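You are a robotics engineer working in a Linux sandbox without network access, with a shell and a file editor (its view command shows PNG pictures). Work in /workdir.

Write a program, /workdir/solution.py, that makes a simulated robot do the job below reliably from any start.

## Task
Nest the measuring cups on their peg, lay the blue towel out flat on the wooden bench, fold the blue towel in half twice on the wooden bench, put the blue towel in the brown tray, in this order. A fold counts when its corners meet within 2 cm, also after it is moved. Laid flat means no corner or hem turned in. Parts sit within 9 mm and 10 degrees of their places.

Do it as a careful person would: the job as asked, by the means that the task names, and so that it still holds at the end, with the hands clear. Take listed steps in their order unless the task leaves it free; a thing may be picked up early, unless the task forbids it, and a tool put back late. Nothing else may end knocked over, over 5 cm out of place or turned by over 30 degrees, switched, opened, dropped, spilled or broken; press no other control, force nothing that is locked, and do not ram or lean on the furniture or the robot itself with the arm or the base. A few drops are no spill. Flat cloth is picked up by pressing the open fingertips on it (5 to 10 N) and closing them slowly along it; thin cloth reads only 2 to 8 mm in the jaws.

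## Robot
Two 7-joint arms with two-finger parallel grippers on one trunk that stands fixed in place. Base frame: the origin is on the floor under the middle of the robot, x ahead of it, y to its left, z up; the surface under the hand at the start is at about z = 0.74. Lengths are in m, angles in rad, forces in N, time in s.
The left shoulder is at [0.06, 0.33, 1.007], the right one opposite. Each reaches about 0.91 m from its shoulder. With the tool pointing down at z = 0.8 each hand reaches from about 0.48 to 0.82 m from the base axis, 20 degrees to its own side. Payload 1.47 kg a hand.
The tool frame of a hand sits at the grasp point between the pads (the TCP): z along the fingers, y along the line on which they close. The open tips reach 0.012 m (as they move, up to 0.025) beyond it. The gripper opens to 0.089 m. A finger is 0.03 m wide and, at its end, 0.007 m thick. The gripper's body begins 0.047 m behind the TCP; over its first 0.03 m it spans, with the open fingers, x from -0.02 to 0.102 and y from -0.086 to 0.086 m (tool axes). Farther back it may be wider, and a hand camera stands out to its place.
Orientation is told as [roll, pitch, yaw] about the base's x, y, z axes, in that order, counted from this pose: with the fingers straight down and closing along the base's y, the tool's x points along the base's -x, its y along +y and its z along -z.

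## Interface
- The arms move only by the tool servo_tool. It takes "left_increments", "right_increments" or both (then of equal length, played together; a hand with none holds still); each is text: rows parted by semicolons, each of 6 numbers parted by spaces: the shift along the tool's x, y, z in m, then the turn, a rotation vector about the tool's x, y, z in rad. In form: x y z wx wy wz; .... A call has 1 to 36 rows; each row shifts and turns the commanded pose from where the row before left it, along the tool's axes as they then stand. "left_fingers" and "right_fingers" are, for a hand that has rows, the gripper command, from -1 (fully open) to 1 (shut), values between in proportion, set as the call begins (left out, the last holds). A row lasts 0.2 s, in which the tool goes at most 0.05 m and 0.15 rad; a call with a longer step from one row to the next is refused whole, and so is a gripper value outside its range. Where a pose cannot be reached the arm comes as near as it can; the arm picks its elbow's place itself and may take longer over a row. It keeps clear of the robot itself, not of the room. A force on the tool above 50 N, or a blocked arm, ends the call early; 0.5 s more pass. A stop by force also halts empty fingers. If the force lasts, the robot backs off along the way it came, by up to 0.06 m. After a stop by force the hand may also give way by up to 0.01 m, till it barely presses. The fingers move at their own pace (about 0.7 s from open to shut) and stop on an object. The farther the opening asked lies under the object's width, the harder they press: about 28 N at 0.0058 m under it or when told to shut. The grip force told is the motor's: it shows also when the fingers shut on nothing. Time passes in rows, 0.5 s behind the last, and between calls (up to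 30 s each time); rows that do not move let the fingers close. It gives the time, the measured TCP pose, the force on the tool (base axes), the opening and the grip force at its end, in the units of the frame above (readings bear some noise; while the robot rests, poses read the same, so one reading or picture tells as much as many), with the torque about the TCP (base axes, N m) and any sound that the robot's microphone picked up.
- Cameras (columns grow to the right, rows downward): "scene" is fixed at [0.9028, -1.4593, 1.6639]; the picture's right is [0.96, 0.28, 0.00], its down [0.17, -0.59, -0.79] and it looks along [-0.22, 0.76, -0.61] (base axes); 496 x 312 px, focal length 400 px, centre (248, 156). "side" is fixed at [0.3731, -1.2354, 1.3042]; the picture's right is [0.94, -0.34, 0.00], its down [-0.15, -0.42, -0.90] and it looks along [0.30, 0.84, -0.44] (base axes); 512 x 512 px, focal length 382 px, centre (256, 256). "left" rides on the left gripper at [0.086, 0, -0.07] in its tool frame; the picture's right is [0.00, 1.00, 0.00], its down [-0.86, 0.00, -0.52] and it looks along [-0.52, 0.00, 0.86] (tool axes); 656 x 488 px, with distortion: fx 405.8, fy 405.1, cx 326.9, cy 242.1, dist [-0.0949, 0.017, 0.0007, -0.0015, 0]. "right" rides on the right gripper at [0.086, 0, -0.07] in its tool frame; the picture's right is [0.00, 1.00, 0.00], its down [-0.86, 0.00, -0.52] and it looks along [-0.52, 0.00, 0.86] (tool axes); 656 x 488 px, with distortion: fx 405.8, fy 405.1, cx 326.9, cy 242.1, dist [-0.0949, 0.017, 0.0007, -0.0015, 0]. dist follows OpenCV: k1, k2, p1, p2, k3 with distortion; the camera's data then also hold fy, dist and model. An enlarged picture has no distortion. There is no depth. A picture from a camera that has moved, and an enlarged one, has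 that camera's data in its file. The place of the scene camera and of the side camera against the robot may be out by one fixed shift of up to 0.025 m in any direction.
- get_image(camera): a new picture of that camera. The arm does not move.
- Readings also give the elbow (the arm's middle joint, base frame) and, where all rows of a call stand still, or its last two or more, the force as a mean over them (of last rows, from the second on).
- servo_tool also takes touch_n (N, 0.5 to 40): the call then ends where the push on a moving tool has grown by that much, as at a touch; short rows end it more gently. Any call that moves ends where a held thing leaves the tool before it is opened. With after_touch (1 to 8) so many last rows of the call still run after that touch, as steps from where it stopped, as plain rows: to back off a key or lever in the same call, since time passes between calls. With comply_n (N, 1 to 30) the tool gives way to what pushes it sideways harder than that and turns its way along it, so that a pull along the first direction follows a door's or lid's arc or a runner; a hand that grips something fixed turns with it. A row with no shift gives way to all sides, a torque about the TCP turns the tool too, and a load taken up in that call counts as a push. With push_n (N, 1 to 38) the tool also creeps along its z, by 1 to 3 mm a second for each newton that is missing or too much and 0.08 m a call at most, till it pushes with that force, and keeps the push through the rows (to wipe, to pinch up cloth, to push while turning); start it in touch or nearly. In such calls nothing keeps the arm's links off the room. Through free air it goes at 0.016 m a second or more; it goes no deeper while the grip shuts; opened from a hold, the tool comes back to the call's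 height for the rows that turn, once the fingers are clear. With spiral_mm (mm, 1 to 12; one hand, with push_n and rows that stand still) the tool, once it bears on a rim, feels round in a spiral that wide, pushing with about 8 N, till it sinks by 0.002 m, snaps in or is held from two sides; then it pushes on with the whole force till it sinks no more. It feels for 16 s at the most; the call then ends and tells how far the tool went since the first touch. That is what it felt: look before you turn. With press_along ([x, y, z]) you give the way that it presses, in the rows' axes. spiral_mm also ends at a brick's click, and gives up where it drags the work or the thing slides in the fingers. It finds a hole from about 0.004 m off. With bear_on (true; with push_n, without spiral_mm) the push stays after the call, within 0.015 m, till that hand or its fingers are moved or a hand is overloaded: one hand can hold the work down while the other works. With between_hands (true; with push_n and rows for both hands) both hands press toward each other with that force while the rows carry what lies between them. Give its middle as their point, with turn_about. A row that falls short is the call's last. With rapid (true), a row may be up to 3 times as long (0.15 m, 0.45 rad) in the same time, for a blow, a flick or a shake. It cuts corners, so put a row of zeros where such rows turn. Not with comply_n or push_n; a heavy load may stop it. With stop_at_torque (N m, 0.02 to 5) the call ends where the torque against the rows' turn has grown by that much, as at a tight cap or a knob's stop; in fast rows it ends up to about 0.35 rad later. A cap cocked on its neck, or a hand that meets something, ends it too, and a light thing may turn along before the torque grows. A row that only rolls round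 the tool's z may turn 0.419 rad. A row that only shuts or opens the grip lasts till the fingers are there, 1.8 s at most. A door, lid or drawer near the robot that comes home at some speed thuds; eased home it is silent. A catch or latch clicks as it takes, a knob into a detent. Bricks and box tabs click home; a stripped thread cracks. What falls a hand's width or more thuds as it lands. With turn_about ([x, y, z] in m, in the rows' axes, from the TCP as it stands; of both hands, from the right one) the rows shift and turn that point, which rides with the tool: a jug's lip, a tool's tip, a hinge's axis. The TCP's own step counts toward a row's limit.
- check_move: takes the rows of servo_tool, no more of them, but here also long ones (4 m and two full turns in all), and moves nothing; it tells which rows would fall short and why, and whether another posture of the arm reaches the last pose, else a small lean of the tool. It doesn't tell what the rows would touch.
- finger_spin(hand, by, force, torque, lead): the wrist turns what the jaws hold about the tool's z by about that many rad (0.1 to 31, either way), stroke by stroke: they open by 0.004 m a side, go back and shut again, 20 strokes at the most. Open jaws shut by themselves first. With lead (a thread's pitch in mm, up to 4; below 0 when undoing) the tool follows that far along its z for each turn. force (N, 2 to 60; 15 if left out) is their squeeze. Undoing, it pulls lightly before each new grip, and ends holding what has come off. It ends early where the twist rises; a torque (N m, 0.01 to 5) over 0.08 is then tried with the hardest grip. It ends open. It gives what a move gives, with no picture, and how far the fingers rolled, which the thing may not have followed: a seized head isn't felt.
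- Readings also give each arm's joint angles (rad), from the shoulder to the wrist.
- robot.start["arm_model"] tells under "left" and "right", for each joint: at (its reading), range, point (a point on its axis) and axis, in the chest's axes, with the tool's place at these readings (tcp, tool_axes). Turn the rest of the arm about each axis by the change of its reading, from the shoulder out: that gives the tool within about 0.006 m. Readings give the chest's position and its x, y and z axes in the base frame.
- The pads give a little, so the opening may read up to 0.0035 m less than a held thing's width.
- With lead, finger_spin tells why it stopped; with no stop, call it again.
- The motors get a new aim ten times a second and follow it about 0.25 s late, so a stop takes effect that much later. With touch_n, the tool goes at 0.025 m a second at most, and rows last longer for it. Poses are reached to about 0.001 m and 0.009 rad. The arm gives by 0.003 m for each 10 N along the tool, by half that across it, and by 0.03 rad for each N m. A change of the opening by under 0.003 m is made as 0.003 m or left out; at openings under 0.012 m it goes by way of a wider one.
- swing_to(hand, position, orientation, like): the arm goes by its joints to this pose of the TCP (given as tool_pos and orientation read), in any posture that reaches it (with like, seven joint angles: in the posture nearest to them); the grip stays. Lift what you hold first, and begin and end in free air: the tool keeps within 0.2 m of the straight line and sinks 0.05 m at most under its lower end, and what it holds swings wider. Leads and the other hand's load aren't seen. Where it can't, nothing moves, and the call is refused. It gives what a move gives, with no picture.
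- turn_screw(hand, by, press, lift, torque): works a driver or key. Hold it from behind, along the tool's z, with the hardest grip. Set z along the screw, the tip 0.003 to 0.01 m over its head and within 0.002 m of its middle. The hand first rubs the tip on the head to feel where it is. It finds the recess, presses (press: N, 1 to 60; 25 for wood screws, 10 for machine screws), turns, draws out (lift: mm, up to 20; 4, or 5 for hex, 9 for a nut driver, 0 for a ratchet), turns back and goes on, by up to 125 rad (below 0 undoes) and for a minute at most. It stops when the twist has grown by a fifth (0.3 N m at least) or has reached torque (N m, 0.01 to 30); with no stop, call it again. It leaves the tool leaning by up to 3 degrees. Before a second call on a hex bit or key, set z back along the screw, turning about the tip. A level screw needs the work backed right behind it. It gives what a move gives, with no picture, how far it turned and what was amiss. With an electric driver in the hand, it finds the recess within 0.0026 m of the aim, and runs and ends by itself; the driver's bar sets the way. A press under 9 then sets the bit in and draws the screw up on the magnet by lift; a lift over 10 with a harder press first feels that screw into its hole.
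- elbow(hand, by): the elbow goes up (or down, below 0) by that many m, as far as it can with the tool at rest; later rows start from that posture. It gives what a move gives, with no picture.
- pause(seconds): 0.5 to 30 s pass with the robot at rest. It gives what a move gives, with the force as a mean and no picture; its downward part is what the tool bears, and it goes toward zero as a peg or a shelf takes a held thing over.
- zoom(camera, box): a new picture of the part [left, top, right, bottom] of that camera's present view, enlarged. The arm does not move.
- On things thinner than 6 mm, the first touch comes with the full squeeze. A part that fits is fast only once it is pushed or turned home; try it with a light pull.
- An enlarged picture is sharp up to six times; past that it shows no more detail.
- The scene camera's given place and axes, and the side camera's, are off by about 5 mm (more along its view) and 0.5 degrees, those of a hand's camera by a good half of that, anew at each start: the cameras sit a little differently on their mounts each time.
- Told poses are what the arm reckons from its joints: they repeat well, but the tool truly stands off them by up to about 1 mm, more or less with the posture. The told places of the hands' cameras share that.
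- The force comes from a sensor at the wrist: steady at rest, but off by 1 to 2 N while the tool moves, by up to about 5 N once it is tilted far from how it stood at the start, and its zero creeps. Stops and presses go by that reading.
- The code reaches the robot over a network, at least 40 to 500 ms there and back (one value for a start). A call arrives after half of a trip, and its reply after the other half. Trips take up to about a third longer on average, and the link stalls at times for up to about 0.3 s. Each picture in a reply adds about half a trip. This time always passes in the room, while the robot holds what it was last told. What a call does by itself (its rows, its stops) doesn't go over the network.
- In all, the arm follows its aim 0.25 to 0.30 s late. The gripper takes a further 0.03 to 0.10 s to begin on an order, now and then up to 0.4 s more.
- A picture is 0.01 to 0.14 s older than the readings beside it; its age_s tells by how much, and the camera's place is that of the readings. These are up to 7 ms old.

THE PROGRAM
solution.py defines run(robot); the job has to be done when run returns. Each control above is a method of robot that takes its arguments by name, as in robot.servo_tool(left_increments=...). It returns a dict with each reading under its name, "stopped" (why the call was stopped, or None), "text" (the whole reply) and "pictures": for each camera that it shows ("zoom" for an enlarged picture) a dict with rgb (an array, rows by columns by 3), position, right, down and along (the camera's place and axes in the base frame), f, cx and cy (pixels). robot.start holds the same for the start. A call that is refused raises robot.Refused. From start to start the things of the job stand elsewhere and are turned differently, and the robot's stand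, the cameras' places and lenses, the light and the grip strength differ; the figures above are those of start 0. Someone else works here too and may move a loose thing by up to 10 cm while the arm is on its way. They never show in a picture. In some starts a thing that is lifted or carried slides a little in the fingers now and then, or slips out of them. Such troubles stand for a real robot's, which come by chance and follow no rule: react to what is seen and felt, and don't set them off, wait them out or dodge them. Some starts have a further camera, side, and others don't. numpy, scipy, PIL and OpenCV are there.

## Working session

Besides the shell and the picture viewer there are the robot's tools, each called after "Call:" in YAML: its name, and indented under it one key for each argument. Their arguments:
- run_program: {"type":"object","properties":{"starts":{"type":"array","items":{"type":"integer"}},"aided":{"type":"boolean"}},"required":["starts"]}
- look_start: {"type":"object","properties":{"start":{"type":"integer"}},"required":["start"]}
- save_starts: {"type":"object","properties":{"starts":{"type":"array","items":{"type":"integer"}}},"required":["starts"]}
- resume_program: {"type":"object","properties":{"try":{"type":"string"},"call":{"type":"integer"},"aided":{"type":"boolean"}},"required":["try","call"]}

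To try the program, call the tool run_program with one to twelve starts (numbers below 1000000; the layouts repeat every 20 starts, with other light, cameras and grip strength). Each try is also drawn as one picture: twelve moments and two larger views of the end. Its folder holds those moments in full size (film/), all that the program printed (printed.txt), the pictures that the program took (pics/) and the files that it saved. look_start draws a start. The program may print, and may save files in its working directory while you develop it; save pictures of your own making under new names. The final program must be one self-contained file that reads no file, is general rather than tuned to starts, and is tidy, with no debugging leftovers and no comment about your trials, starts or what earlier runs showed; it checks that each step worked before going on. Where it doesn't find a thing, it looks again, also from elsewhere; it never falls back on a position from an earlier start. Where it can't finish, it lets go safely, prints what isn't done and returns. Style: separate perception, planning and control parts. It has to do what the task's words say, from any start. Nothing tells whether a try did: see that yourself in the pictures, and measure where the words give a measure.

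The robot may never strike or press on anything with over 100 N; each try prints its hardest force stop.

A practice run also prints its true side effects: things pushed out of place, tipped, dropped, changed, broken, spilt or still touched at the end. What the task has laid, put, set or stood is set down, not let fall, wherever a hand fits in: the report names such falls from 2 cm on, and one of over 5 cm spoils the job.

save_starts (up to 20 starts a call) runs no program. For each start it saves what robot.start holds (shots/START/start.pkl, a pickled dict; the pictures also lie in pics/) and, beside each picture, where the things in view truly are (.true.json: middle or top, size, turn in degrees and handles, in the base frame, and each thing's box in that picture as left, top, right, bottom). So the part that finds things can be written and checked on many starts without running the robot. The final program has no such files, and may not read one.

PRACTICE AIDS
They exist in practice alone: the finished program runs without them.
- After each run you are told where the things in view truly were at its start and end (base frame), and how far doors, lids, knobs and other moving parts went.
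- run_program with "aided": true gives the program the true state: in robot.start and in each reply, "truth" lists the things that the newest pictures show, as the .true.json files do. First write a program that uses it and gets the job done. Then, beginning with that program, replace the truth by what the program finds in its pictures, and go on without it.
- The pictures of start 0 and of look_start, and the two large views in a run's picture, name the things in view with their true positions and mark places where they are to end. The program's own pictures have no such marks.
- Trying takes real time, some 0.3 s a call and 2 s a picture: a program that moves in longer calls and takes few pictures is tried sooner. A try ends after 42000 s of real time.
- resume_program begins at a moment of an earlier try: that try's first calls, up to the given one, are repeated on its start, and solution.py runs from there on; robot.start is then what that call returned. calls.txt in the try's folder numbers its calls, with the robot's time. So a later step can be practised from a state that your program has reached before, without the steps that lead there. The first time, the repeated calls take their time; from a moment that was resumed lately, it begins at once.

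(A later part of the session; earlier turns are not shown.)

```bash
cd /workdir; cat src/00_head.py src/20_vision.py
```

```text
"""Nest the measuring cups, lay the towel flat, fold it twice and put it in the tray."""
from functools import cached_property, lru_cache
from itertools import combinations, product

import cv2
import numpy as np
from scipy.spatial.transform import Rotation

HANDS = ("left", "right")
SIDE = {"left": 1.0, "right": -1.0}
OTHER = {"left": "right", "right": "left"}
UP = np.array([0.0, 0.0, 1.0])
BENCH_Z = 0.74

# ----------------------------------------------------------------------------
# Geometry
# ----------------------------------------------------------------------------
FINGERS_DOWN = np.diag([-1.0, 1.0, -1.0])


def unit(v):
    v = np.asarray(v, float)
    return v / max(np.linalg.norm(v), 1e-12)


def wrap(angle):
    return (angle + np.pi) % (2 * np.pi) - np.pi


def heading(v):
    return float(np.arctan2(v[1], v[0]))


def direction(angle):
    return np.array([np.cos(angle), np.sin(angle)])


def normal(v):
    """The plane vector turned a quarter turn counterclockwise."""
    return np.array([-v[1], v[0]])


def at_height(xy, z):
    return np.array([xy[0], xy[1], z])


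def turn(vector):
    return cv2.Rodrigues(np.asarray(vector, float))[0]


def turn_vector(matrix):
    return Rotation.from_matrix(matrix).as_rotvec()


def tool_axes(yaw, lean=(0.0, 0.0)):
    """Fingers down at this yaw, then swung toward the plane vector lean by its length (rad)."""
    return turn([lean[1], -lean[0], 0.0]) @ turn([0.0, 0.0, yaw]) @ FINGERS_DOWN


class Pose:
    """A place and axes (the columns of a rotation); a * b is b, given in the frame a."""

    def __init__(self, place=(0.0, 0.0, 0.0), axes=np.eye(3)):
        self.place, self.axes = np.array(place, float), np.array(axes, float)

    def __mul__(self, other):
        return Pose(self.apply(other.place), self.axes @ other.axes)

    def apply(self, points):
        return np.asarray(points) @ self.axes.T + self.place

    def inverse(self):
        return Pose(-self.place @ self.axes, self.axes.T)

    def moved(self, shift, twist=(0.0, 0.0, 0.0)):
        """Shifted and turned along the axes of the frame it is given in."""
        return Pose(self.place + shift, turn(twist) @ self.axes)

    def offset_from(self, other):
        """The shift and twist by which the other pose is moved onto this one."""
        return np.r_[self.place - other.place, turn_vector(self.axes @ other.axes.T)]

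    def toward(self, other, share):
        return self.moved(*(share * other.offset_from(self)).reshape(2, 3))

    def angle_to(self, other):
        return float(np.linalg.norm(turn_vector(self.axes.T @ other.axes)))

    def distance_to(self, other):
        return float(np.linalg.norm(self.place - other.place))


def circle(radius, z, x=0.0, count=64):
    angles = np.arange(count) * 2 * np.pi / count
    return np.c_[x + radius * np.cos(angles), radius * np.sin(angles), np.full(count, z)]


def box(xs, ys, zs):
    return np.array([[x, y, z] for x in xs for y in ys for z in zs], float)


# ----------------------------------------------------------------------------
# The hand, in its tool frame
# ----------------------------------------------------------------------------
FULL_OPENING = 0.0888
ARM_RADIUS = 0.06
BALL = np.r_[circle(1.08, 0.0, count=8), circle(0.76, 0.76, count=8), circle(0.76, -0.76, count=8), [UP, -UP]]
HAND_BALLS = np.array([[0.086, 0, -0.07, 0.032]] + [[0, side * 0.03, z, radius] for side in (1, -1) for z, radius in
                                                    ((-0.015, 0.03), (-0.075, 0.042), (-0.125, 0.042))])
CAMERA = Pose([0.0863, 0.0, -0.0704], turn([0, -0.5434, 0]) @ turn([0, 0, np.pi / 2]))


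def tip_reach(opening):
    """How far the fingertips stand beyond the TCP; they swing on links as they close."""
    return float(np.interp(opening, [0.0, 0.02, 0.05, 0.07, FULL_OPENING], [0.0275, 0.027, 0.024, 0.0195, 0.0125]))


def finger_parts(opening):
    """The two fingers with their links, each as the corner points of a convex body."""
    tip, pad = tip_reach(opening), opening / 2
    finger = np.r_[box((-0.016, 0.016), (pad, pad + 0.009), (tip + 0.001,)),
                   box((-0.017, 0.017), (pad, pad + 0.013), (tip - 0.04,))]
    link = box((-0.019, 0.019), (pad - 0.002, pad + 0.035), (tip - 0.038, tip - 0.075))
    return [part * [1, side, 1] for part in (finger, link) for side in (1, -1)]


def hand_parts(opening):
    """The fingers, the gripper's body and the camera with its stalk."""
    return finger_parts(opening) + [box((-0.04, 0.04), (-0.066, 0.066), (-0.06, -0.15)),
                                    np.r_[box((0.066, 0.106), (-0.022, 0.022), (-0.052, -0.088)),
                                          box((0.03,), (-0.01, 0.01), (-0.115, -0.13))]]


# ----------------------------------------------------------------------------
# Perception: pictures and colours
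# ----------------------------------------------------------------------------
# Each colour is a line in the plane of log(red / green) and log(blue / green), counted from the bench's wood.
SHADES = {
    "wood": [(-0.04, 0.12), (0.02, -0.14)],
    "grey": [(-0.30, 0.45), (-0.285, 0.41)],
    "white": [(-0.21, 0.36), (-0.12, 0.22)],
    "teal": [(-0.5, 0.39), (-2.0, 0.24)],
    "yellow": [(-0.04, -0.28), (0.16, -2.0)],
    "pink": [(0.0, 0.44), (1.2, 0.65)],
    "orange": [(0.2, 0.0), (0.3, -0.4), (0.9, -2.0)],
    "brown": [(0.0, 0.26), (0.1, 0.2), (0.16, 0.1)],
    "blue": [(-0.38, 0.62), (-0.8, 0.95)],
}
SHADE_STEP, SHADE_SPAN = 0.01, 2.0


@lru_cache(maxsize=None)
def shade_distances(name):
    """For every hue of the table, how far it lies from this colour's line."""
    steps = np.arange(-SHADE_SPAN, SHADE_SPAN, SHADE_STEP)
    hues, line = np.dstack(np.meshgrid(steps, steps)), np.array(SHADES[name])
    distances = []
    for a, b in zip(line[:-1], line[1:]):
        share = np.clip((hues - a) @ (b - a) / ((b - a) @ (b - a)), 0, 1)
        distances.append(np.linalg.norm(hues - a - share[..., None] * (b - a), axis=-1))
    return np.min(distances, 0).astype(np.float32)


@lru_cache(maxsize=None)
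def shade_table(names):
    """For every hue of the table, from 0 to 1, how much nearer it is to one of these colours than to the rest."""
    own = np.min([shade_distances(name) for name in names], 0)
    rest = np.min([shade_distances(name) for name in SHADES if name not in names], 0)
    return np.clip(0.5 + 1.0 * (rest - own) / (rest + own + 0.01), 0, 1)


def sample(image, pixels):
    """The image's values at a table of pixels."""
    return cv2.remap(image, pixels.astype(np.float32), None, cv2.INTER_LINEAR, borderMode=cv2.BORDER_REPLICATE)


class Camera:
    """A lens at a pose, whose axes are the picture's right, its down and the way it looks."""

    def __init__(self, picture, pose):
        self.pose = pose
        self.focal = np.array([picture["f"], picture.get("fy", picture["f"])])
        self.centre = np.array([picture["cx"], picture["cy"]]) - 0.5
        self.dist = np.array(picture.get("dist", np.zeros(5)), float)
        self.size = np.array(picture["rgb"].shape[1::-1])

    def _distort(self, ideal):
        k1, k2, p1, p2, k3 = self.dist
        x, y = ideal[..., 0], ideal[..., 1]
        r2 = np.minimum(x * x + y * y, 2.0)
        gain = 1 + r2 * (k1 + r2 * (k2 + r2 * k3))
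        return np.stack([x * gain + 2 * p1 * x * y + p2 * (r2 + 2 * x * x),
                         y * gain + 2 * p2 * x * y + p1 * (r2 + 2 * y * y)], -1)

    def flatten(self, points):
        """Points as an ideal camera of focal length 1 would see them."""
        local = (np.asarray(points) - self.pose.place) @ self.pose.axes
        return local[..., :2] / np.maximum(local[..., 2:], 5e-3)

    def project(self, points):
        return self._distort(self.flatten(points)) * self.focal + self.centre

    def rays(self, pixels):
        seen = (np.asarray(pixels, float) - self.centre) / self.focal
        ideal = seen.copy()
        for _ in range(6):
            ideal += seen - self._distort(ideal)
        return np.concatenate([ideal, np.ones_like(ideal[..., :1])], -1) @ self.pose.axes.T

    def on_plane(self, pixels, z):
        rays = self.rays(pixels)
        return self.pose.place + rays * ((z - self.pose.place[2]) / np.minimum(rays[..., 2:], -1e-3))

    def paint(self, parts):
        """The mask of the pixels that these convex bodies cover."""
        mask = np.zeros(self.size[::-1], np.uint8)
        for part in parts:
            corners = np.clip(self.project(part), -5000, 5000).round().astype(np.int32)
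            cv2.fillConvexPoly(mask, cv2.convexHull(corners), 1)
        return mask


def told_pose(picture):
    return Pose(picture["position"], np.array([picture["right"], picture["down"], picture["along"]]).T)


class View(Camera):
    """One picture: its hues counted from the wood's, and the part of it that the robot does not hide."""

    def __init__(self, picture, mount=Pose(), wood=None, hiding=()):
        self.told = told_pose(picture)
        super().__init__(picture, self.told * mount)
        self.rgb = cv2.GaussianBlur(picture["rgb"].astype(np.float32), (0, 0), 0.8)
        logs = np.log(self.rgb + 4)
        self.hues = logs[..., ::2] - logs[..., 1:2]
        self.free = np.ones(self.size[::-1], np.uint8)
        self.hide(hiding)
        self.wood = self._commonest_warm_hue() if wood is None else wood
        self.hues -= self.wood
        self._likeness = {}

    def hide(self, parts):
        self.free &= 1 - cv2.dilate(self.paint(parts), np.ones((7, 7), np.uint8))

    def _commonest_warm_hue(self):
        lit = self.rgb[..., 1] > 0.5 * np.percentile(self.rgb[..., 1], 90)
        hues = self.hues[lit & (self.free > 0) & (self.hues[..., 0] - self.hues[..., 1] > 0.25)][::5]
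        if not len(hues):
            return np.array([0.19, -0.43], np.float32)
        wood = np.median(hues, 0)
        for spread in (0.25, 0.15, 0.1):
            gaps = np.linalg.norm(hues - wood, axis=1)
            wood = np.median(hues[gaps <= max(spread, gaps.min())], 0)
        return wood

    def likeness(self, *names):
        """From 0 to 1, how much each pixel looks like one of these colours."""
        if names not in self._likeness:
            self._likeness[names] = sample(shade_table(names), (self.hues + SHADE_SPAN) / SHADE_STEP)
        return self._likeness[names]

    def shows(self, pixels):
        inside = np.all((pixels >= 2) & (pixels < self.size - 3), axis=-1)
        index = np.clip(pixels, 0, self.size - 1).astype(int)
        return inside & (self.free[index[..., 1], index[..., 0]] > 0)


# ----------------------------------------------------------------------------
# Perception: fitting a shape to the edges in pictures
# ----------------------------------------------------------------------------
def profiles(image, pixels, normals, reach, step):
    """The image's values along short lines through the pixels, and the offsets at which they are taken."""
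    offsets = np.arange(-round(reach / step), round(reach / step) + 1) * step
    return sample(image, pixels[:, None] + offsets[:, None] * normals[:, None]), offsets


def peaks(strength, offsets):
    """Where each row of strength is greatest, between the samples, and how great it is there."""
    rows = np.arange(len(strength))
    best = np.clip(strength.argmax(1), 1, len(offsets) - 2)
    before, at, after = (strength[rows, best + k] for k in (-1, 0, 1))
    part = np.clip(0.5 * (before - after) / np.minimum(before - 2 * at + after, -1e-9), -1, 1)
    return offsets[best] + part * (offsets[1] - offsets[0]), at


def normals_of(camera, points, tangents):
    along = camera.project(points + 1e-4 * tangents) - camera.project(points)
    return np.c_[along[:, 1], -along[:, 0]] / np.maximum(np.linalg.norm(along, axis=1, keepdims=True), 1e-12)


class Sighting:
    """Points of a thing, in its own frame, and the edges at which a camera sees them."""

    def __init__(self, camera, points, pixels, normals, weights):
        self.camera, self.points, self.pixels, self.normals, self.weights = camera, points, pixels, normals, weights

    def misses(self, pose):
        return ((self.camera.project(pose.apply(self.points)) - self.pixels) * self.normals).sum(1)


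def least_misses(misses, weights, tolerance, values, slack):
    """The values, kept within slack of zero, that make the misses least; misses far past the tolerance count little."""
    for _ in range(3):
        miss = misses(values)
        slopes = np.array([misses(values + step) - miss for step in 1e-6 * np.eye(len(values))]).T / 1e-6
        pull = weights / (tolerance ** 2 + miss ** 2)
        values = values - np.linalg.solve((slopes.T * pull) @ slopes + np.diag(slack ** -2.0),
                                          slopes.T @ (pull * miss) + values / slack ** 2)
    return values


def adjust(pose, sightings, tolerance, anchor, slack):
    """Moves a pose so that its points fall on the edges seen, while it keeps within slack of the anchor."""
    def misses(values):
        moved = anchor.moved(values[:3], values[3:])
        return np.concatenate([sighting.misses(moved) for sighting in sightings])

    values = least_misses(misses, np.concatenate([sighting.weights for sighting in sightings]), tolerance,
                          pose.offset_from(anchor), slack)
    return anchor.moved(values[:3], values[3:])


def finger_edges():
    """Points and tangents of the straight outlines of the open fingers; the finger lies to the tangent's left."""
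    pad = FULL_OPENING / 2
    lines = [((0.0128, pad + 0.0035, 0.0132), (0.0128, pad + 0.008, 0.0132), 4),
             ((-0.011, pad, 0.0113), (0.011, pad, 0.0113), 12),
             ((-0.0149, pad, -0.019), (-0.0149, pad, 0.007), 14),
             ((0.0128, pad + 0.0089, 0.011), (0.0128, pad + 0.0089, -0.003), 8),
             ((0.0128, pad + 0.01, -0.009), (0.0128, pad + 0.01, -0.025), 8)]
    points = np.concatenate([np.linspace(start, end, count) for start, end, count in lines])
    tangents = np.concatenate([np.tile(unit(np.subtract(end, start)), (count, 1)) for start, end, count in lines])
    return np.r_[points, points * [1, -1, 1]], np.r_[tangents, tangents * [-1, 1, -1]]


class Mount:
    """How a hand's camera sits off its told pose, found from things of known shape in its pictures."""

    SLACK = np.array([0.003, 0.003, 0.005, 0.003, 0.003, 0.003])

    def __init__(self, pictures, tools):
        """The pictures show the wide open fingers; tools are the hand's poses as they were taken."""
        grey = np.mean([picture["rgb"].mean(2) for picture in pictures], 0).astype(np.float32)
        grey, self.camera = cv2.GaussianBlur(grey, (0, 0), 0.8), Camera(pictures[0], Pose())
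        points, tangents = finger_edges()
        points = np.mean([(told_pose(picture).inverse() * tool).apply(points) for picture, tool in zip(pictures, tools)], 0)
        self.error = Pose()
        for reach in (30, 22, 12, 6, 3, 2):
            pixels = self.camera.project(self.error.apply(points))
            normals = normals_of(self.camera, self.error.apply(points), tangents @ CAMERA.axes)
            values, offsets = profiles(grey, pixels, normals, reach, 0.5)
            offset, rise = peaks(np.gradient(values, axis=1), offsets)
            weights = 0.25 * np.clip(rise / 8, 0, 1) ** 2 * (pixels[:, 1] < self.camera.size[1] - 4)
            self.fingers = Sighting(self.camera, points, pixels + offset[:, None] * normals, normals, weights)
            self.error = adjust(self.error, [self.fingers], max(0.8, reach / 6), Pose(), self.SLACK)

    @property
    def pose(self):
        return self.error.inverse()

    def refine(self, things, tolerance):
        """Fits the mount along with the poses of things, each given as (pose, anchor, slack, sightings)."""
        def poses(values):
            return [anchor.moved(part[:3], part[3:]) for anchor, part in zip(anchors, values.reshape(-1, 6))]

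        def misses(values):
            error, *moved = poses(values)
            return np.concatenate([self.fingers.misses(error)] + [
                sighting.misses(sighting.camera.pose * error * sighting.camera.told.inverse() * pose)
                for pose, thing in zip(moved, things) for sighting in thing[3]])

        unknowns = [(self.error, Pose(), self.SLACK)] + [thing[:3] for thing in things]
        anchors = [anchor for _, anchor, _ in unknowns]
        weights = [self.fingers.weights] + [0.25 * sighting.weights for thing in things for sighting in thing[3]]
        self.error, *moved = poses(least_misses(
            misses, np.concatenate(weights), tolerance,
            np.concatenate([pose.offset_from(anchor) for pose, anchor, _ in unknowns]),
            np.concatenate([slack for _, _, slack in unknowns])))
        return moved
```

```bash
cd /workdir; cat src/30_cups.py src/35_bench.py
```

```text
# ----------------------------------------------------------------------------
# Perception: cups. A cup's own frame lies in the middle of its mouth, x along the handle, z up.
# ----------------------------------------------------------------------------
CUP_RADIUS = {"teal": 0.0519, "yellow": 0.0449, "pink": 0.0381, "orange": 0.0314, "white": 0.0257}
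PEG_CUP, *INNER_CUPS = CUP_RADIUS
CUP_HEIGHT = 0.040
HANDLE_END, HANDLE_HALF, HANDLE_TOP, HANDLE_UNDER = 0.1035, 0.0099, -0.0004, -0.004
HOLE_X, HOLE_RADIUS = 0.092, 0.006
PEG_RADIUS, PEG_HEIGHT = 0.004, 0.024
BOARD_THICK = 0.012
SEEN = 0.55  # the share of its outline from which a cup counts as seen
# How far a fit may stray from its first guess: along x, y, z (m) and about them (rad).
FREE = np.array([0.03, 0.03, 0.03, 0.3, 0.3, 0.3])
UPRIGHT = np.array([0.03, 0.03, 0.03, 0.002, 0.002, 0.3])
NEAR = np.array([0.01, 0.01, 0.004, 0.03, 0.05, 0.1])


@lru_cache(maxsize=None)
def cup_parts(name, nested=False):
    """The convex parts of a cup, each as its corner points: body, handle and, on the biggest, the peg.

    Of a nested cup only what shows is given: the body and peg of the biggest, the rim and handle of the others.
    """
    wall = [(0.0005, 0.0), (0.0, -0.0005), (0.001, -0.036), (0.0022, -0.0388), (0.005, -CUP_HEIGHT)]
    if nested and name != PEG_CUP:
        wall = wall[:2] + [(0.0002, -0.008)]
    body = np.concatenate([circle(CUP_RADIUS[name] - inset, z) for inset, z in wall])
    handle = box((CUP_RADIUS[name] - 0.002, HANDLE_END), (-HANDLE_HALF, HANDLE_HALF), (HANDLE_TOP, HANDLE_UNDER))
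    if name != PEG_CUP:
        return [body, handle]
    peg = [(PEG_RADIUS, 0.008 * nested), (PEG_RADIUS, PEG_HEIGHT - 0.0043), (0.0012, PEG_HEIGHT)]
    return [body] + [handle] * (not nested) + [np.concatenate([circle(radius, z, HOLE_X, 12) for radius, z in peg])]


def hull_of(camera, pose, part):
    """The corners of a convex part that make its outline in a camera, in order, and where the camera sees them."""
    flat = camera.flatten(pose.apply(part)) * camera.focal[0]
    order = cv2.convexHull(flat.astype(np.float32), returnPoints=False)[:, 0]
    return part[np.r_[order, order[0]]], flat[np.r_[order, order[0]]]


def depth_within(flat, ring):
    """How many pixels deep each point lies in a convex ring."""
    sides = np.diff(ring, axis=0)
    outward = np.c_[sides[:, 1], -sides[:, 0]] / np.maximum(np.linalg.norm(sides, axis=1, keepdims=True), 1e-9)
    return ((ring[:-1] * outward).sum(1) - flat @ outward.T).min(1)


def outline(camera, pose, parts, holes=(), spacing=4.0):
    """Points and tangents, in the thing's frame, along its outline as a camera sees it.

    The holes are the two mouths of one bore; what shows through both is not part of the thing.
    """
    hulls = [hull_of(camera, pose, part) for part in list(parts) + list(holes)]
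    all_points, all_tangents = [], []
    for index, (corners, ring) in enumerate(hulls):
        way = np.r_[0, np.cumsum(np.linalg.norm(np.diff(ring, axis=0), axis=1))]
        stops = np.linspace(0, way[-1], int(np.clip(way[-1] / spacing, 12, 160)), endpoint=False)
        side = np.searchsorted(way, stops, side="right") - 1
        tangents = corners[side + 1] - corners[side]
        points = corners[side] + tangents * ((stops - way[side]) / (way[side + 1] - way[side]))[:, None]
        flat = camera.flatten(pose.apply(points)) * camera.focal[0]
        is_hole = index >= len(parts)
        keep = np.ones(len(points), bool)
        for other, (_, other_ring) in enumerate(hulls):
            if other >= len(parts) and is_hole and other != index:
                keep &= depth_within(flat, other_ring) > 0
            elif other < len(parts) and other != index and not (is_hole and other == 1):
                keep &= depth_within(flat, other_ring) < -2
        tangents /= np.linalg.norm(tangents, axis=1, keepdims=True)
        all_points.append(points[keep])
        all_tangents.append(-tangents[keep] if is_hole else tangents[keep])
    return np.concatenate(all_points), np.concatenate(all_tangents)


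def colour_edges(view, name, pixels, normals, reach):
    """Along each normal: the offset at which a colour ends, and from 0 to 1 how clearly it does."""
    values, offsets = profiles(view.likeness(name), pixels, normals, reach + 3, 1.0)
    sums = np.cumsum(values, axis=1)
    fall = (2 * sums[:, 3:-3] - sums[:, :-6] - sums[:, 6:]) / 3
    offsets = offsets[3:-3] + 0.5
    offset, clarity = peaks(fall * (1 - 0.3 * (offsets / reach) ** 2), offsets)
    return offset, np.clip(clarity, 0, 1)


def sharp_edges(view, pixels, normals, reach):
    """Along each normal: the offset at which the picture changes fastest, and from 0 to 1 how clear that is."""
    values, offsets = profiles(view.rgb, pixels, normals, reach + 0.5, 0.5)
    change = np.linalg.norm(np.gradient(values, axis=1), axis=2)
    offset, steepest = peaks(change, offsets)
    return offset, np.clip(steepest / 4, 0, 1) * (np.abs(offset) < reach)


class Cup:
    """A cup found in pictures: its pose, and the share of its outline that the pictures bear out."""

    def __init__(self, name, pose, share=0.0):
        self.name, self.pose, self.share = name, pose, share

    @property
    def tilt(self):
        return float(np.arccos(np.clip(self.pose.axes[2, 2], -1, 1)))

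    def parts(self):
        return [self.pose.apply(part) for part in cup_parts(self.name)]


def sight_cup(view, name, pose, reach, sharp, nested=False):
    with_hole = sharp and name != PEG_CUP and not nested
    holes = [circle(HOLE_RADIUS, z, HOLE_X, 24) for z in (HANDLE_TOP, HANDLE_UNDER)] * with_hole
    points, tangents = outline(view, pose, cup_parts(name, nested), holes)
    pixels = view.project(pose.apply(points))
    shown = view.shows(pixels)
    points, tangents, pixels = points[shown], tangents[shown], pixels[shown]
    if not len(points):
        return Sighting(view, points, pixels, pixels, np.zeros(0))
    normals = normals_of(view, pose.apply(points), tangents @ pose.axes.T)
    offset, weights = colour_edges(view, name, pixels, normals, max(reach, 3))
    if sharp:
        offset, clarity = sharp_edges(view, pixels, normals, reach)
        weights = clarity * np.clip(0.2 * (not nested) + 2 * weights, 0, 1)
    return Sighting(view, points, pixels + offset[:, None] * normals, normals, weights)


def borne_out(name, pose, views, nested=False):
    """The share of a cup's outline at this pose that the views show where it should be."""
    sightings = [sight_cup(view, name, pose, 5, False, nested) for view in views]
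    agree = np.concatenate([(sighting.weights > 0.3) & (np.abs(sighting.misses(pose)) < 2.5) for sighting in sightings])
    return agree.sum() / max(len(agree), 40)


def fit_cup(name, pose, views, reaches=(12, 8, 5, 3), slack=FREE, sharp=True, nested=False):
    """Fits a cup's pose to its outline in the views, first by its colour and then by the sharp edges."""
    anchor = pose
    for reach, by_sharp in [(reach, False) for reach in reaches] + [(2, True), (1.5, True)] * sharp:
        sightings = [sight_cup(view, name, pose, reach, by_sharp, nested) for view in views]
        pose = adjust(pose, sightings, 0.4 if by_sharp else reach / 3, anchor, slack)
    return Cup(name, pose, borne_out(name, pose, views, nested))


def levelled(pose):
    return Pose(pose.place, turn([0, 0, heading(pose.axes[:, 0])]))


def fit_peg_cup(pose, view, inner):
    """Fits the biggest cup, which stands level with the inner cups in it, near where it was seen before."""
    view.hide([cup.pose.apply(cup_parts(cup.name, True)[0]) for cup in inner])
    return fit_cup(PEG_CUP, levelled(pose), [view], slack=UPRIGHT, nested=bool(inner))


def peg_shows(view, peg_cup):
    """Whether the peg's tip is in plain sight, with no handle lying on it."""
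    tip = peg_cup.pose.apply(circle(0.0015, PEG_HEIGHT - 0.003, HOLE_X, 8))
    return sample(view.likeness(PEG_CUP), view.project(tip)[None]).mean() > 0.5


def refine_mount(mount, views, cups):
    """Corrects a camera's mount until the cups agree in all its views."""
    poses = [cup.pose for cup in cups]
    holds = [(levelled(cup.pose), UPRIGHT) if cup.tilt < 0.16 else (cup.pose, FREE) for cup in cups]
    for reach, sharp in ((8, False), (4, False), (2, True), (1.5, True), (1.5, True)):
        poses = mount.refine([(pose, *hold, [sight_cup(view, cup.name, pose, reach, sharp) for view in views])
                              for cup, pose, hold in zip(cups, poses, holds)], 0.5 if sharp else reach / 3)
        for view in views:
            view.pose = view.told * mount.pose


def cup_spots(view, name):
    """Where on the bench a patch of a cup's colour is about as wide as its body."""
    mask = cv2.morphologyEx(((view.likeness(name) > 0.5) & (view.free > 0)).astype(np.uint8), cv2.MORPH_CLOSE,
                            np.ones((5, 5), np.uint8))
    depth = cv2.distanceTransform(cv2.copyMakeBorder(mask, 1, 1, 1, 1, cv2.BORDER_CONSTANT), cv2.DIST_L2, 5)[1:-1, 1:-1]
    count, labels, stats, _ = cv2.connectedComponentsWithStats((depth > 4).astype(np.uint8))
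    spots = []
    for label in 1 + np.argsort(-stats[1:, cv2.CC_STAT_AREA])[:12]:
        patch = depth * (labels == label)
        spot = view.on_plane(np.argwhere(patch > 0.85 * patch.max()).mean(0)[::-1], BENCH_Z + 0.03)
        width = patch.max() * ((spot - view.pose.place) @ view.pose.axes[:, 2]) / view.focal[0]
        if 0.45 < width / CUP_RADIUS[name] < 1.4 and 0.15 < spot[0] < 1.0 and abs(spot[1]) < 0.8:
            spots.append(spot)
    return spots


def cup_guesses(name, spot, views):
    """The likeliest poses of a cup about a spot, for each way in which it can rest, the best first."""
    lying = np.arcsin((CUP_RADIUS[name] - HANDLE_HALF) / HANDLE_END)
    rests = [np.eye(3), turn([0, 0.3, 0]), turn([np.pi, 0, 0]),
             turn([0, lying, 0]) @ turn([np.pi / 2, 0, 0]), turn([0, lying, 0]) @ turn([-np.pi / 2, 0, 0])]
    handle = np.linspace((CUP_RADIUS[name] + 0.012, 0, 0), (HANDLE_END - 0.003, 0, 0), 12)
    guesses = []
    for index, rest in enumerate(rests):
        poses = [Pose(spot, turn([0, 0, yaw]) @ rest) * Pose([0, 0, CUP_HEIGHT / 2]) for yaw in np.arange(0, 6.28, 0.07)]
        lines = np.array([pose.apply(handle) for pose in poses])
        beside = np.array([np.cross(pose.axes[:, 0], UP) for pose in poses])[:, None] * 0.022
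        scores = np.zeros(len(poses))
        for view in views:
            for shift, weight in ((0, 1.0), (beside, -0.5), (-beside, -0.5)):
                pixels = view.project(lines + shift)
                scores += weight * (sample(view.likeness(name), pixels) * view.shows(pixels)).mean(1)
        scores = np.convolve(np.r_[scores[-1], scores, scores[0]], [0.3, 0.4, 0.3], "valid")
        guesses.append((scores.max() * (1.0 if index < 2 else 0.8), poses[int(scores.argmax())]))
    return sorted(guesses, key=lambda guess: -guess[0])


def find_cup(name, views):
    """The cup of this colour as the views show it, or None."""
    spots = []
    for spot in (spot for view in views for spot in cup_spots(view, name)):
        near = [group for group in spots if np.linalg.norm(group[0] - spot) < 0.03]
        near[0].append(spot) if near else spots.append([spot])
    guesses = [guess for group in spots for guess in cup_guesses(name, np.mean(group, 0), views)]
    best, best_worth = None, 0.55
    for _, pose in sorted(guesses, key=lambda guess: -guess[0])[:8]:
        cup = fit_cup(name, pose, views, sharp=False)
        lowest = min(part[:, 2].min() for part in cup.parts())
        worth = cup.share - 0.1 * (cup.tilt > 2.0)
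        if -0.016 < lowest - BENCH_Z < 0.05 and worth > best_worth:
            best, best_worth = cup, worth
        if best_worth > 0.9:
            break
    if best and best.tilt > 0.16:
        upright = Pose(at_height(best.pose.place, BENCH_Z + CUP_HEIGHT + 0.006), best.pose.axes)
        level = fit_cup(name, levelled(upright), views, slack=UPRIGHT, sharp=False)
        best = level if level.share > best_worth else best
    return best


# ----------------------------------------------------------------------------
# Perception: the bench from above
# ----------------------------------------------------------------------------
BOARD_SIZE, TRAY_SIZE, TRAY_HEIGHT, TRAY_FLOOR = (0.36, 0.23), (0.29, 0.225), 0.035, 0.006


class Grid:
    """A level map of the bench: rows run along x and columns along y."""

    def __init__(self, step, low=(0.1, -0.8), high=(1.1, 0.75)):
        self.step, self.low = step, np.array(low)
        self.xy = np.dstack(np.meshgrid(*(np.arange(a, b, step) for a, b in zip(low, high)), indexing="ij"))

    def cells(self, xy):
        """Plane points as (column, row)."""
        return ((np.asarray(xy)[..., :2] - self.low) / self.step)[..., ::-1]

    def points(self, cells):
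        return np.asarray(cells, float)[..., ::-1] * self.step + self.low

    def likeness(self, views, z, *colours):
        """For each group of colours, the mean likeness of the cells at this height; then how many views show them."""
        points = np.dstack([self.xy, np.full(self.xy.shape[:2], z)])
        sums, count = np.zeros((len(colours),) + points.shape[:2], np.float32), np.zeros(points.shape[:2], np.float32)
        for view in views:
            pixels = view.project(points)
            shown = view.shows(pixels) & ((points - view.pose.place) @ view.pose.axes[:, 2] > 0.05)
            sums += [sample(view.likeness(*names), pixels) * shown for names in colours]
            count += shown
        return (*(sums / np.maximum(count, 1)), count)


class Rectangle:
    """A rectangle in the plane: its middle, the heading of its first side, and the lengths of both."""

    def __init__(self, middle, angle, size):
        self.middle, self.angle, self.size = np.array(middle[:2], float), float(angle), np.array(size, float)
        self.axes = np.array([direction(angle), normal(direction(angle))])

    def local(self, points):
        return (np.asarray(points)[..., :2] - self.middle) @ self.axes.T

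    def at(self, local):
        return self.middle + np.asarray(local) @ self.axes

    def corners(self):
        return self.at(np.array([[1, 1], [-1, 1], [-1, -1], [1, -1]]) * self.size / 2)

    def border(self):
        return np.linspace(self.corners(), np.roll(self.corners(), 1, 0), 12, endpoint=False).reshape(-1, 2)

    def gap(self, points):
        """How far each point lies outside; below zero inside."""
        beyond = np.abs(self.local(points)) - self.size / 2
        return np.linalg.norm(np.maximum(beyond, 0), axis=-1) + np.minimum(beyond.max(-1), 0)


def best_rectangle(grid, worth, size, angles):
    """The rectangle of this size that holds the most worth, and its mean worth."""
    best, side = (None, -np.inf), int(np.hypot(*worth.shape))
    for angle in angles:
        frame = Rectangle(grid.xy.mean((0, 1)), angle, size)
        to_cells = np.c_[frame.axes.T[::-1], grid.cells(frame.at(np.full(2, -side / 2 * grid.step)))]
        turned = cv2.warpAffine(worth.astype(np.float32), to_cells, (side, side), flags=cv2.INTER_LINEAR | cv2.WARP_INVERSE_MAP)
        _, mean, _, cell = cv2.minMaxLoc(cv2.blur(turned, tuple(int(length / grid.step / 2) * 2 + 1 for length in size)))
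        if mean > best[1]:
            best = Rectangle(frame.at((np.array(cell) - side / 2) * grid.step), angle, size), mean
    return best


def find_rectangle(views, colours, z, size):
    """A flat thing of known colours and size on the bench, or None."""
    grid = Grid(0.005)
    own, wood, count = grid.likeness(views, z, colours, ("wood",))
    bare = cv2.morphologyEx((wood > 0.7).astype(np.uint8), cv2.MORPH_OPEN, np.ones((7, 7), np.uint8))
    bench = cv2.fillConvexPoly(bare.copy(), cv2.convexHull(cv2.findNonZero(bare)), 1) if bare.any() else bare
    worth = np.where(bench, own - 0.3 - 0.7 * wood, -0.5) * (count > 0)
    coarse, mean = best_rectangle(grid, worth, size, np.arange(-np.pi / 2, np.pi / 2, 0.1))
    if mean < 0.08:
        return None
    grid = Grid(0.002, coarse.middle - 0.24, coarse.middle + 0.24)
    own, count = grid.likeness(views, z, colours)
    near = np.abs(coarse.gap(grid.xy)) < 0.03
    return best_rectangle(grid, (own - 0.5) * (count > 0) * near + 0.5 * (coarse.gap(grid.xy) <= -0.03), size,
                          coarse.angle + np.arange(-0.08, 0.09, 0.01))[0]


def find_board(views):
    return find_rectangle(views, ("grey", "white"), BENCH_Z + BOARD_THICK, BOARD_SIZE)


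def find_tray(views):
    return find_rectangle(views, ("brown",), BENCH_Z + TRAY_HEIGHT, TRAY_SIZE)


def find_bench_edge(views):
    """How far ahead of the robot the bench begins."""
    grid = Grid(0.003, (0.12, -0.6), (0.42, 0.4))
    wood, count = grid.likeness(views, BENCH_Z, ("wood",))
    share = (wood > 0.6).sum(1) / np.maximum((count > 0).sum(1), 1)
    step = [share[row:row + 6].min() - share[row - 6:row].mean() for row in range(6, len(share) - 6)]
    return float(grid.xy[6 + np.argmax(step), 0, 0])
```

```bash
cd /workdir; cat src/37_towel.py src/40_plan.py
```

```text
# ----------------------------------------------------------------------------
# Perception: the towel
# ----------------------------------------------------------------------------
TOWEL_LENGTH, TOWEL_WIDTH, CLOTH_Z = 0.45, 0.336, BENCH_Z + 0.002
BLUE, PALE, BARE = range(3)
# The stripes run along the short edges; these are the bands on both sides of each of the two hems.
HEM_BANDS = {"blue": [(-0.015, 0.0, BARE), (0.0, 0.019, BLUE), (0.019, 0.041, PALE), (0.041, 0.063, PALE)],
             "white": [(-0.015, 0.0, BARE), (0.0, 0.021, PALE), (0.021, 0.0435, BLUE), (0.0435, 0.064, PALE)]}
SURE = 0.72  # the score from which a corner counts as recognised


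class Corner:
    """A corner of the towel, with the ways along its long edge and along its hem, and how well it shows.

    Its place is where the two edges would meet; gap tells how much of the tip is curled or turned in.
    """

    def __init__(self, place, inward, along, hem=None, score=0.0, gap=0.0):
        self.place, self.inward, self.along, self.hem, self.score, self.gap = place, inward, along, hem, score, gap

    def at(self, inward, along):
        return self.place + inward * self.inward + along * self.along


@lru_cache(maxsize=None)
def corner_patches(hem):
    """The patches of one colour along both edges of a corner, short of its tip, as (points, colour)."""
    def patch(inward, along):
        return np.dstack(np.meshgrid(np.linspace(*inward, 4), np.linspace(*along, 4))).reshape(-1, 2)

    patches = [(patch((near + 0.003, far - 0.003), along), colour) for near, far, colour in HEM_BANDS[hem]
               for along in ((0.04, 0.06), (0.07, 0.095))]
    patches += [(patch((0.047, 0.06), (0.002, 0.016)), PALE), (patch((0.035, 0.06), (-0.012, -0.002)), BARE),
                (patch((-0.012, 0.025), (-0.015, -0.006)), BARE)]
    return np.array([points for points, _ in patches]), np.array([colour for _, colour in patches])


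class TowelMap:
    """The towel seen from above: the colours of the bench's cells and the towel's outline among them."""

    def __init__(self, views, scene):
        self.grid, self.views = Grid(0.002, (0.16, -0.76), (1.04, 0.5)), views
        blue, pale, count = self.grid.likeness(views, CLOTH_Z, ("blue",), ("white", "grey"))
        self.seen, possible = count > 0, scene.may_be_cloth(self.grid.xy)
        blue, pale = blue * possible, pale * possible
        self.colours = np.dstack([blue, pale, np.clip(self.seen - blue - pale, 0, 1)]).astype(np.float32)
        cloth = cv2.morphologyEx((blue + pale > 0.5).astype(np.uint8), cv2.MORPH_OPEN, np.ones((3, 3), np.uint8))
        _, labels = cv2.connectedComponents(cloth)
        stripes = np.bincount(labels.ravel(), ((blue > 0.6) & (cloth > 0)).ravel())
        self.found = stripes.max() * self.grid.step ** 2 > 0.0008
        self.mask = np.zeros_like(cloth)
        if self.found:
            contour = max(cv2.findContours((labels == stripes.argmax()).astype(np.uint8), cv2.RETR_EXTERNAL,
                                           cv2.CHAIN_APPROX_NONE)[0], key=len)
            cv2.fillPoly(self.mask, [contour], 1)
            self.outline = self.grid.points(contour[:, 0])
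            self.points = self.grid.xy[self.mask > 0]
            self.middle, self.area = self.points.mean(0), len(self.points) * self.grid.step ** 2

    def colours_at(self, points):
        cells = self.grid.cells(points)
        return sample(self.colours, cells.reshape(len(cells), -1, 2)).reshape(cells.shape[:-1] + (3,))

    def gap_to(self, point):
        return float(np.linalg.norm(self.outline - point, axis=1).min())

    def covers(self, points):
        """For each point, from 0 to 1, whether it lies on the towel."""
        return sample(self.mask.astype(np.float32), self.grid.cells(points)[None])[0]

    def chord(self, start, end):
        """The length of the cloth on the line through two points."""
        way = unit(end - start)
        return 0.001 * float(self.covers(start + np.arange(-0.04, (end - start) @ way + 0.04, 0.001)[:, None] * way).sum())

    @cached_property
    def tips(self):
        """The points at which the outline juts out, the sharpest first, each with the way into the cloth."""
        radius, tips = 0.025, []
        near = [self.points[np.linalg.norm(self.points - point, axis=1) < radius] for point in self.outline[::2]]
        shares = np.array([len(points) for points in near]) * self.grid.step ** 2 / (np.pi * radius ** 2)
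        for k in np.argsort(shares):
            point = self.outline[2 * k]
            if shares[k] < 0.46 and all(np.linalg.norm(point - other) > radius for other, _ in tips):
                tips.append((point, unit(near[k].mean(0) - point)))
        return tips

    def match_corner(self, guess, hem, reach, twist):
        """The corner with this hem that shows best within reach and twist of a guess."""
        patches, colours = corner_patches(hem)
        shifts = np.dstack(np.meshgrid(*[np.linspace(-reach, reach, 7)] * 2)).reshape(-1, 2)
        frames = np.array([[guess.inward, guess.along] @ turn(-angle * UP)[:2, :2]
                           for angle in np.linspace(-twist, twist, 11)])
        points = guess.place + shifts[:, None, None, None] + (patches @ frames[:, None])
        shown = self.colours_at(points.reshape((-1,) + points.shape[2:])).mean(2)[:, np.arange(len(colours)), colours]
        best = (shown.mean(1) + 0.3 * shown.min(1)).argmax()
        place = guess.place + shifts[best // len(frames)]
        return Corner(place, *frames[best % len(frames)], hem, float(shown[best].min()), self.gap_to(place))

    @cached_property
    def corners(self):
        """The corners that are recognised at the tips of the outline, the best first."""
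        found, corners = [], []
        for point, way in self.tips:
            edges = unit(way + normal(way)), unit(way - normal(way))
            for order, hem in product((1, -1), HEM_BANDS):
                corner = Corner(point - 0.006 * way, *edges[::order])
                for reach, twist in ((0.024, 0.55), (0.008, 0.12), (0.003, 0.04)):
                    corner = self.match_corner(corner, hem, reach, twist)
                found.append(corner)
        for corner in sorted(found, key=lambda corner: 8 * corner.gap - corner.score):
            sure = corner.score > (SURE if corner.gap < 0.018 else 0.93) and corner.gap < 0.026
            if sure and all(np.linalg.norm(corner.place - other.place) > 0.035 for other in corners):
                corners.append(corner)
        return corners

    def traces(self, point):
        """The outline from near a point on, in both senses, each with 1 if the cloth lies to its left, else -1."""
        run = np.roll(self.outline, -np.linalg.norm(self.outline - point, axis=1).argmin(), 0)
        sense = np.sign(cv2.contourArea(run.astype(np.float32), oriented=True))
        return (run, sense), (run[::-1], -sense)

    def hidden(self):
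        """The points of the outline beyond which the views show nothing."""
        beside = cv2.dilate((~self.seen).astype(np.uint8), np.ones((9, 9), np.uint8))
        return self.grid.xy[(beside > 0) & (self.mask > 0)]


class Quad:
    """The four straight edges that fit the towel's outline.

    The corners are the far left, near left, near right and far right one; the sides left, near, right and far.
    """

    def __init__(self, towel):
        middle, size, angle = cv2.minAreaRect(towel.outline.astype(np.float32))
        turns = int(np.round(angle / 90))
        frame = Rectangle(middle, np.radians(angle - 90 * turns), np.roll(size, turns))
        local, lines = frame.local(towel.outline), []
        for axis, sign in ((0, 1), (1, 1), (0, -1), (1, -1)):
            edge = (np.abs(local[:, 1 - axis]) < 0.42 * frame.size[1 - axis]) & (sign * local[:, axis] > 0)
            points = towel.outline[edge] if edge.sum() > 5 else towel.outline
            line = cv2.fitLine(points.astype(np.float32), cv2.DIST_L1, 0, 1e-4, 1e-3).ravel()
            out = normal(line[:2]) * np.sign(sign * normal(line[:2]) @ frame.axes[axis])
            lines.append(np.r_[out, out @ line[2:] + towel.grid.step / 2])
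        pairs = np.stack([lines, np.roll(lines, -1, 0)], 1)
        self.corners = np.array([np.linalg.lstsq(pair[:, :2], pair[:, 2], rcond=None)[0] for pair in pairs])
        self.sides = np.linalg.norm(self.corners - np.roll(self.corners, -1, 0), axis=1)
        self.middles = (self.corners + np.roll(self.corners, -1, 0)) / 2
        self.middle = self.corners.mean(0)
        self.gaps = np.array([towel.gap_to(corner) for corner in self.corners])
        self.area = towel.area
        self.lengths = [towel.chord(*ends) for ends in np.linspace(self.corners[[0, 1]], self.corners[[3, 2]], 12)[1:-1]]
        self.widths = [towel.chord(*ends) for ends in np.linspace(self.corners[[0, 3]], self.corners[[1, 2]], 12)[1:-1]]

    def matches(self, length, width, along, across):
        """Whether it is a full rectangle of this length (outward from the robot) and width, each within its range."""
        return all(low < min(chords) - size and max(chords) - size < high for chords, size, (low, high) in
                   ((self.lengths, length, along), (self.widths, width, across)))

    def is_flat(self):
        return self.matches(TOWEL_LENGTH, TOWEL_WIDTH, (-0.011, 0.02), (-0.011, 0.02)) and self.gaps.max() < 0.012

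    def is_open(self):
        """Whether it lies open but for wrinkles and curled corners."""
        return self.matches(TOWEL_LENGTH, TOWEL_WIDTH, (-0.03, 0.02), (-0.03, 0.02)) and self.gaps.max() < 0.022

    def has_far_hem(self):
        return abs(self.sides[3] - TOWEL_WIDTH) < 0.06 and min(self.sides[[0, 2]]) > 0.27 and max(self.gaps[[0, 3]]) < 0.06

    def hems(self):
        """The pairs of corners at the ends of those sides that are as long as a hem, the neatest first."""
        pairs = []
        for k in np.flatnonzero(np.abs(self.sides - TOWEL_WIDTH) < 0.03):
            ends = [(k, k - 1, (k + 1) % 4), ((k + 1) % 4, (k + 2) % 4, k)]
            pairs.append([Corner(self.corners[at], *(unit(self.corners[other] - self.corners[at]) for other in others),
                                 "any", 1.0, self.gaps[at]) for at, *others in ends])
        return sorted((pair for pair in pairs if max(corner.gap for corner in pair) < 0.026),
                      key=lambda pair: sum(corner.gap for corner in pair))


def hem_pairs(corners):
    """The pairs of corners that may be the two ends of one hem."""
    for first, second in combinations(corners, 2):
        apart = second.place - first.place
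        facing = min(first.along @ unit(apart), -second.along @ unit(apart)) > 0.8 and np.linalg.norm(apart) > 0.24
        clear = min(first.score, second.score) > 0.92 and max(first.gap, second.gap) < 0.008
        if first.hem == second.hem and np.linalg.norm(apart) < TOWEL_WIDTH + 0.015 and (facing or clear):
            yield first, second


# ----------------------------------------------------------------------------
# Planning: reach
# ----------------------------------------------------------------------------
class Kinematics:
    """Forward and inverse kinematics of one arm, from the model that the robot tells."""

    def __init__(self, start, hand):
        model = start["arm_model"][hand]
        chest = np.array(start["chest position"])
        self.side = SIDE[hand]
        self.zero = np.array(model["at"])
        self.limits = np.array(model["range"])
        self.points = np.array(model["point"]) + chest
        self.axes = np.array([unit(a) for a in model["axis"]])
        self.tool = Pose(np.array(model["tcp"]) + chest, np.array(model["tool_axes"]).T)
        self.shoulder = self.points[0]

    def forward(self, joints):
        """The tool's pose, and each joint's place and axis."""
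        rot, shift, points, axes = np.eye(3), np.zeros(3), [], []
        for point, axis, angle in zip(self.points, self.axes, joints - self.zero):
            points.append(rot @ point + shift)
            axes.append(rot @ axis)
            step = turn(axis * angle)
            shift = shift + rot @ (point - step @ point)
            rot = rot @ step
        return Pose(shift, rot) * self.tool, np.array(points), np.array(axes)

    def balls(self, joints):
        """The middles of a chain of balls that stands for the arm, from the shoulder to the flange."""
        tool, points, _ = self.forward(joints)
        chain = [points[0], points[2], points[3], points[4], points[6] - 0.09 * tool.axes[:, 2], points[6]]
        return np.concatenate([np.linspace(a, b, int(np.linalg.norm(b - a) / 0.05) + 2)[1:]
                               for a, b in zip(chain[:-1], chain[1:])])

    def solve(self, pose, seed):
        joints = np.array(seed, float)
        for _ in range(30):
            tool, points, joint_axes = self.forward(joints)
            error = pose.offset_from(tool) * [1, 1, 1, 0.3, 0.3, 0.3]
            if np.linalg.norm(error) < 5e-4:
                return joints
            jacobian = np.r_[np.cross(joint_axes, tool.place - points).T, 0.3 * joint_axes.T]
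            step = jacobian.T @ np.linalg.solve(jacobian @ jacobian.T + 1e-4 * np.eye(6), error)
            joints = joints + step * min(1.0, 0.4 / np.abs(step).max())
            joints[:6] = np.clip(joints[:6], self.limits[:6, 0] + 0.05, self.limits[:6, 1] - 0.05)
        return None

    def azimuth(self, place):
        return heading(place[:2] - self.shoulder[:2])

    def posture(self, pose):
        """Joint angles with the elbow up and the last joint unwound, or None out of reach."""
        seed = np.array([-self.side * self.azimuth(pose.apply([0, 0, -0.25])), 0.2, 0.0, 1.8, 0.0, 1.2, 0.0])
        seed[6] = -self.side * heading(self.forward(seed)[0].axes.T @ pose.axes[:, 0])
        joints = self.solve(pose, seed)
        if joints is not None:
            joints[6] = wrap(joints[6])
        return joints

    def strain(self, pose, wrist=True):
        """How awkward a pose is for the elbow and the wrist: under 1 is well in reach, infinite is out of it."""
        joints = self.posture(pose)
        if joints is None:
            return np.inf
        return max(wrist * abs(joints[6]) / 2.75, (1.5 - joints[3]) / 0.85, (joints[3] - 1.5) / 1.54)

    def is_twisted(self, joints):
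        """Whether the arm has wound itself far from its natural posture."""
        return abs(joints[2]) > 1.2 and abs(joints[1]) > 0.25 or abs(joints[0]) > 2.2

    def route(self, joints, start, goal):
        """Poses along the straight way to a goal, turning the way that keeps the wrist off its stop."""
        def along(share):
            return Pose(start.place + share * (goal.place - start.place),
                        turn(share * swing) @ start.axes @ turn([0, 0, share * roll]))

        cross = np.cross(start.axes[:, 2], goal.axes[:, 2])
        swing = unit(cross) * np.arctan2(np.linalg.norm(cross), start.axes[:, 2] @ goal.axes[:, 2])
        roll = heading((turn(swing) @ start.axes).T @ goal.axes[:, 0])
        wrist = joints[6]
        for natural in filter(lambda found: found is not None, (self.posture(along(share)) for share in np.linspace(0, 1, 5))):
            wrist += wrap(natural[6] - wrist)
        roll -= self.side * (wrap(wrist) - wrist)
        return [along(share) for share in np.linspace(0, 1, 7)[1:]]


def viewpoint(axes, target, distance):
    """The pose with these axes from which the hand's camera sees a target clear above the fingers."""
    return Pose(target - distance * axes @ CAMERA.axes @ unit([0, -0.17, 1]) - axes @ CAMERA.place, axes)


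def plan_view(model, target, distance, around=0.0, lean=0.0):
    """A viewpoint with the camera turned so far around from the far side, leaning outward as reach demands."""
    azimuth = model.azimuth(target)
    for tried in np.arange(lean, 1.25, 0.1):
        pose = viewpoint(tool_axes(azimuth + np.pi + around, tried * direction(azimuth)), target, distance)
        if model.strain(pose) < 0.95:
            return pose
    return viewpoint(tool_axes(azimuth + np.pi, 0.4 * direction(azimuth)), target, distance)


def rest_pose(hand):
    return Pose([0.36, 0.40 * SIDE[hand], 1.08], tool_axes(np.pi))


def clearance(models, poses):
    """The gap between the two arms with their hands at these poses."""
    def balls(hand):
        joints = models[hand].posture(poses[hand])
        arm = models[hand].balls(joints) if joints is not None else np.zeros((0, 3))
        return np.r_[np.c_[arm, np.full(len(arm), 0.05)], np.c_[poses[hand].apply(HAND_BALLS[:, :3]), HAND_BALLS[:, 3]]]

    left, right = balls("left")[:, None], balls("right")[None]
    return (np.linalg.norm((left - right)[..., :3], axis=-1) - left[..., 3] - right[..., 3]).min()


def plan_turns(models, joints, now, goals):
    """Steps that take the hands to their goals clear of each other: together, in turn, or by way of their rest."""
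    def least_gap(steps):
        poses, gaps = dict(now), [0.04]
        for step in steps:
            for stage in zip(*(models[hand].route(joints[hand], poses[hand], goal) for hand, goal in step.items())):
                poses.update(zip(step, stage))
                gaps.append(clearance(models, poses))
        return min(gaps)

    in_turn = [{hand: goal} for hand, goal in goals.items()]
    best = (-np.inf, None)
    for steps in ([goals], in_turn, in_turn[::-1], [{hand: rest_pose(hand) for hand in goals}, goals]):
        gap = least_gap(steps)
        if gap > best[0] + 0.005:
            best = gap, steps
        if gap > 0.03:
            break
    return best[1]
```

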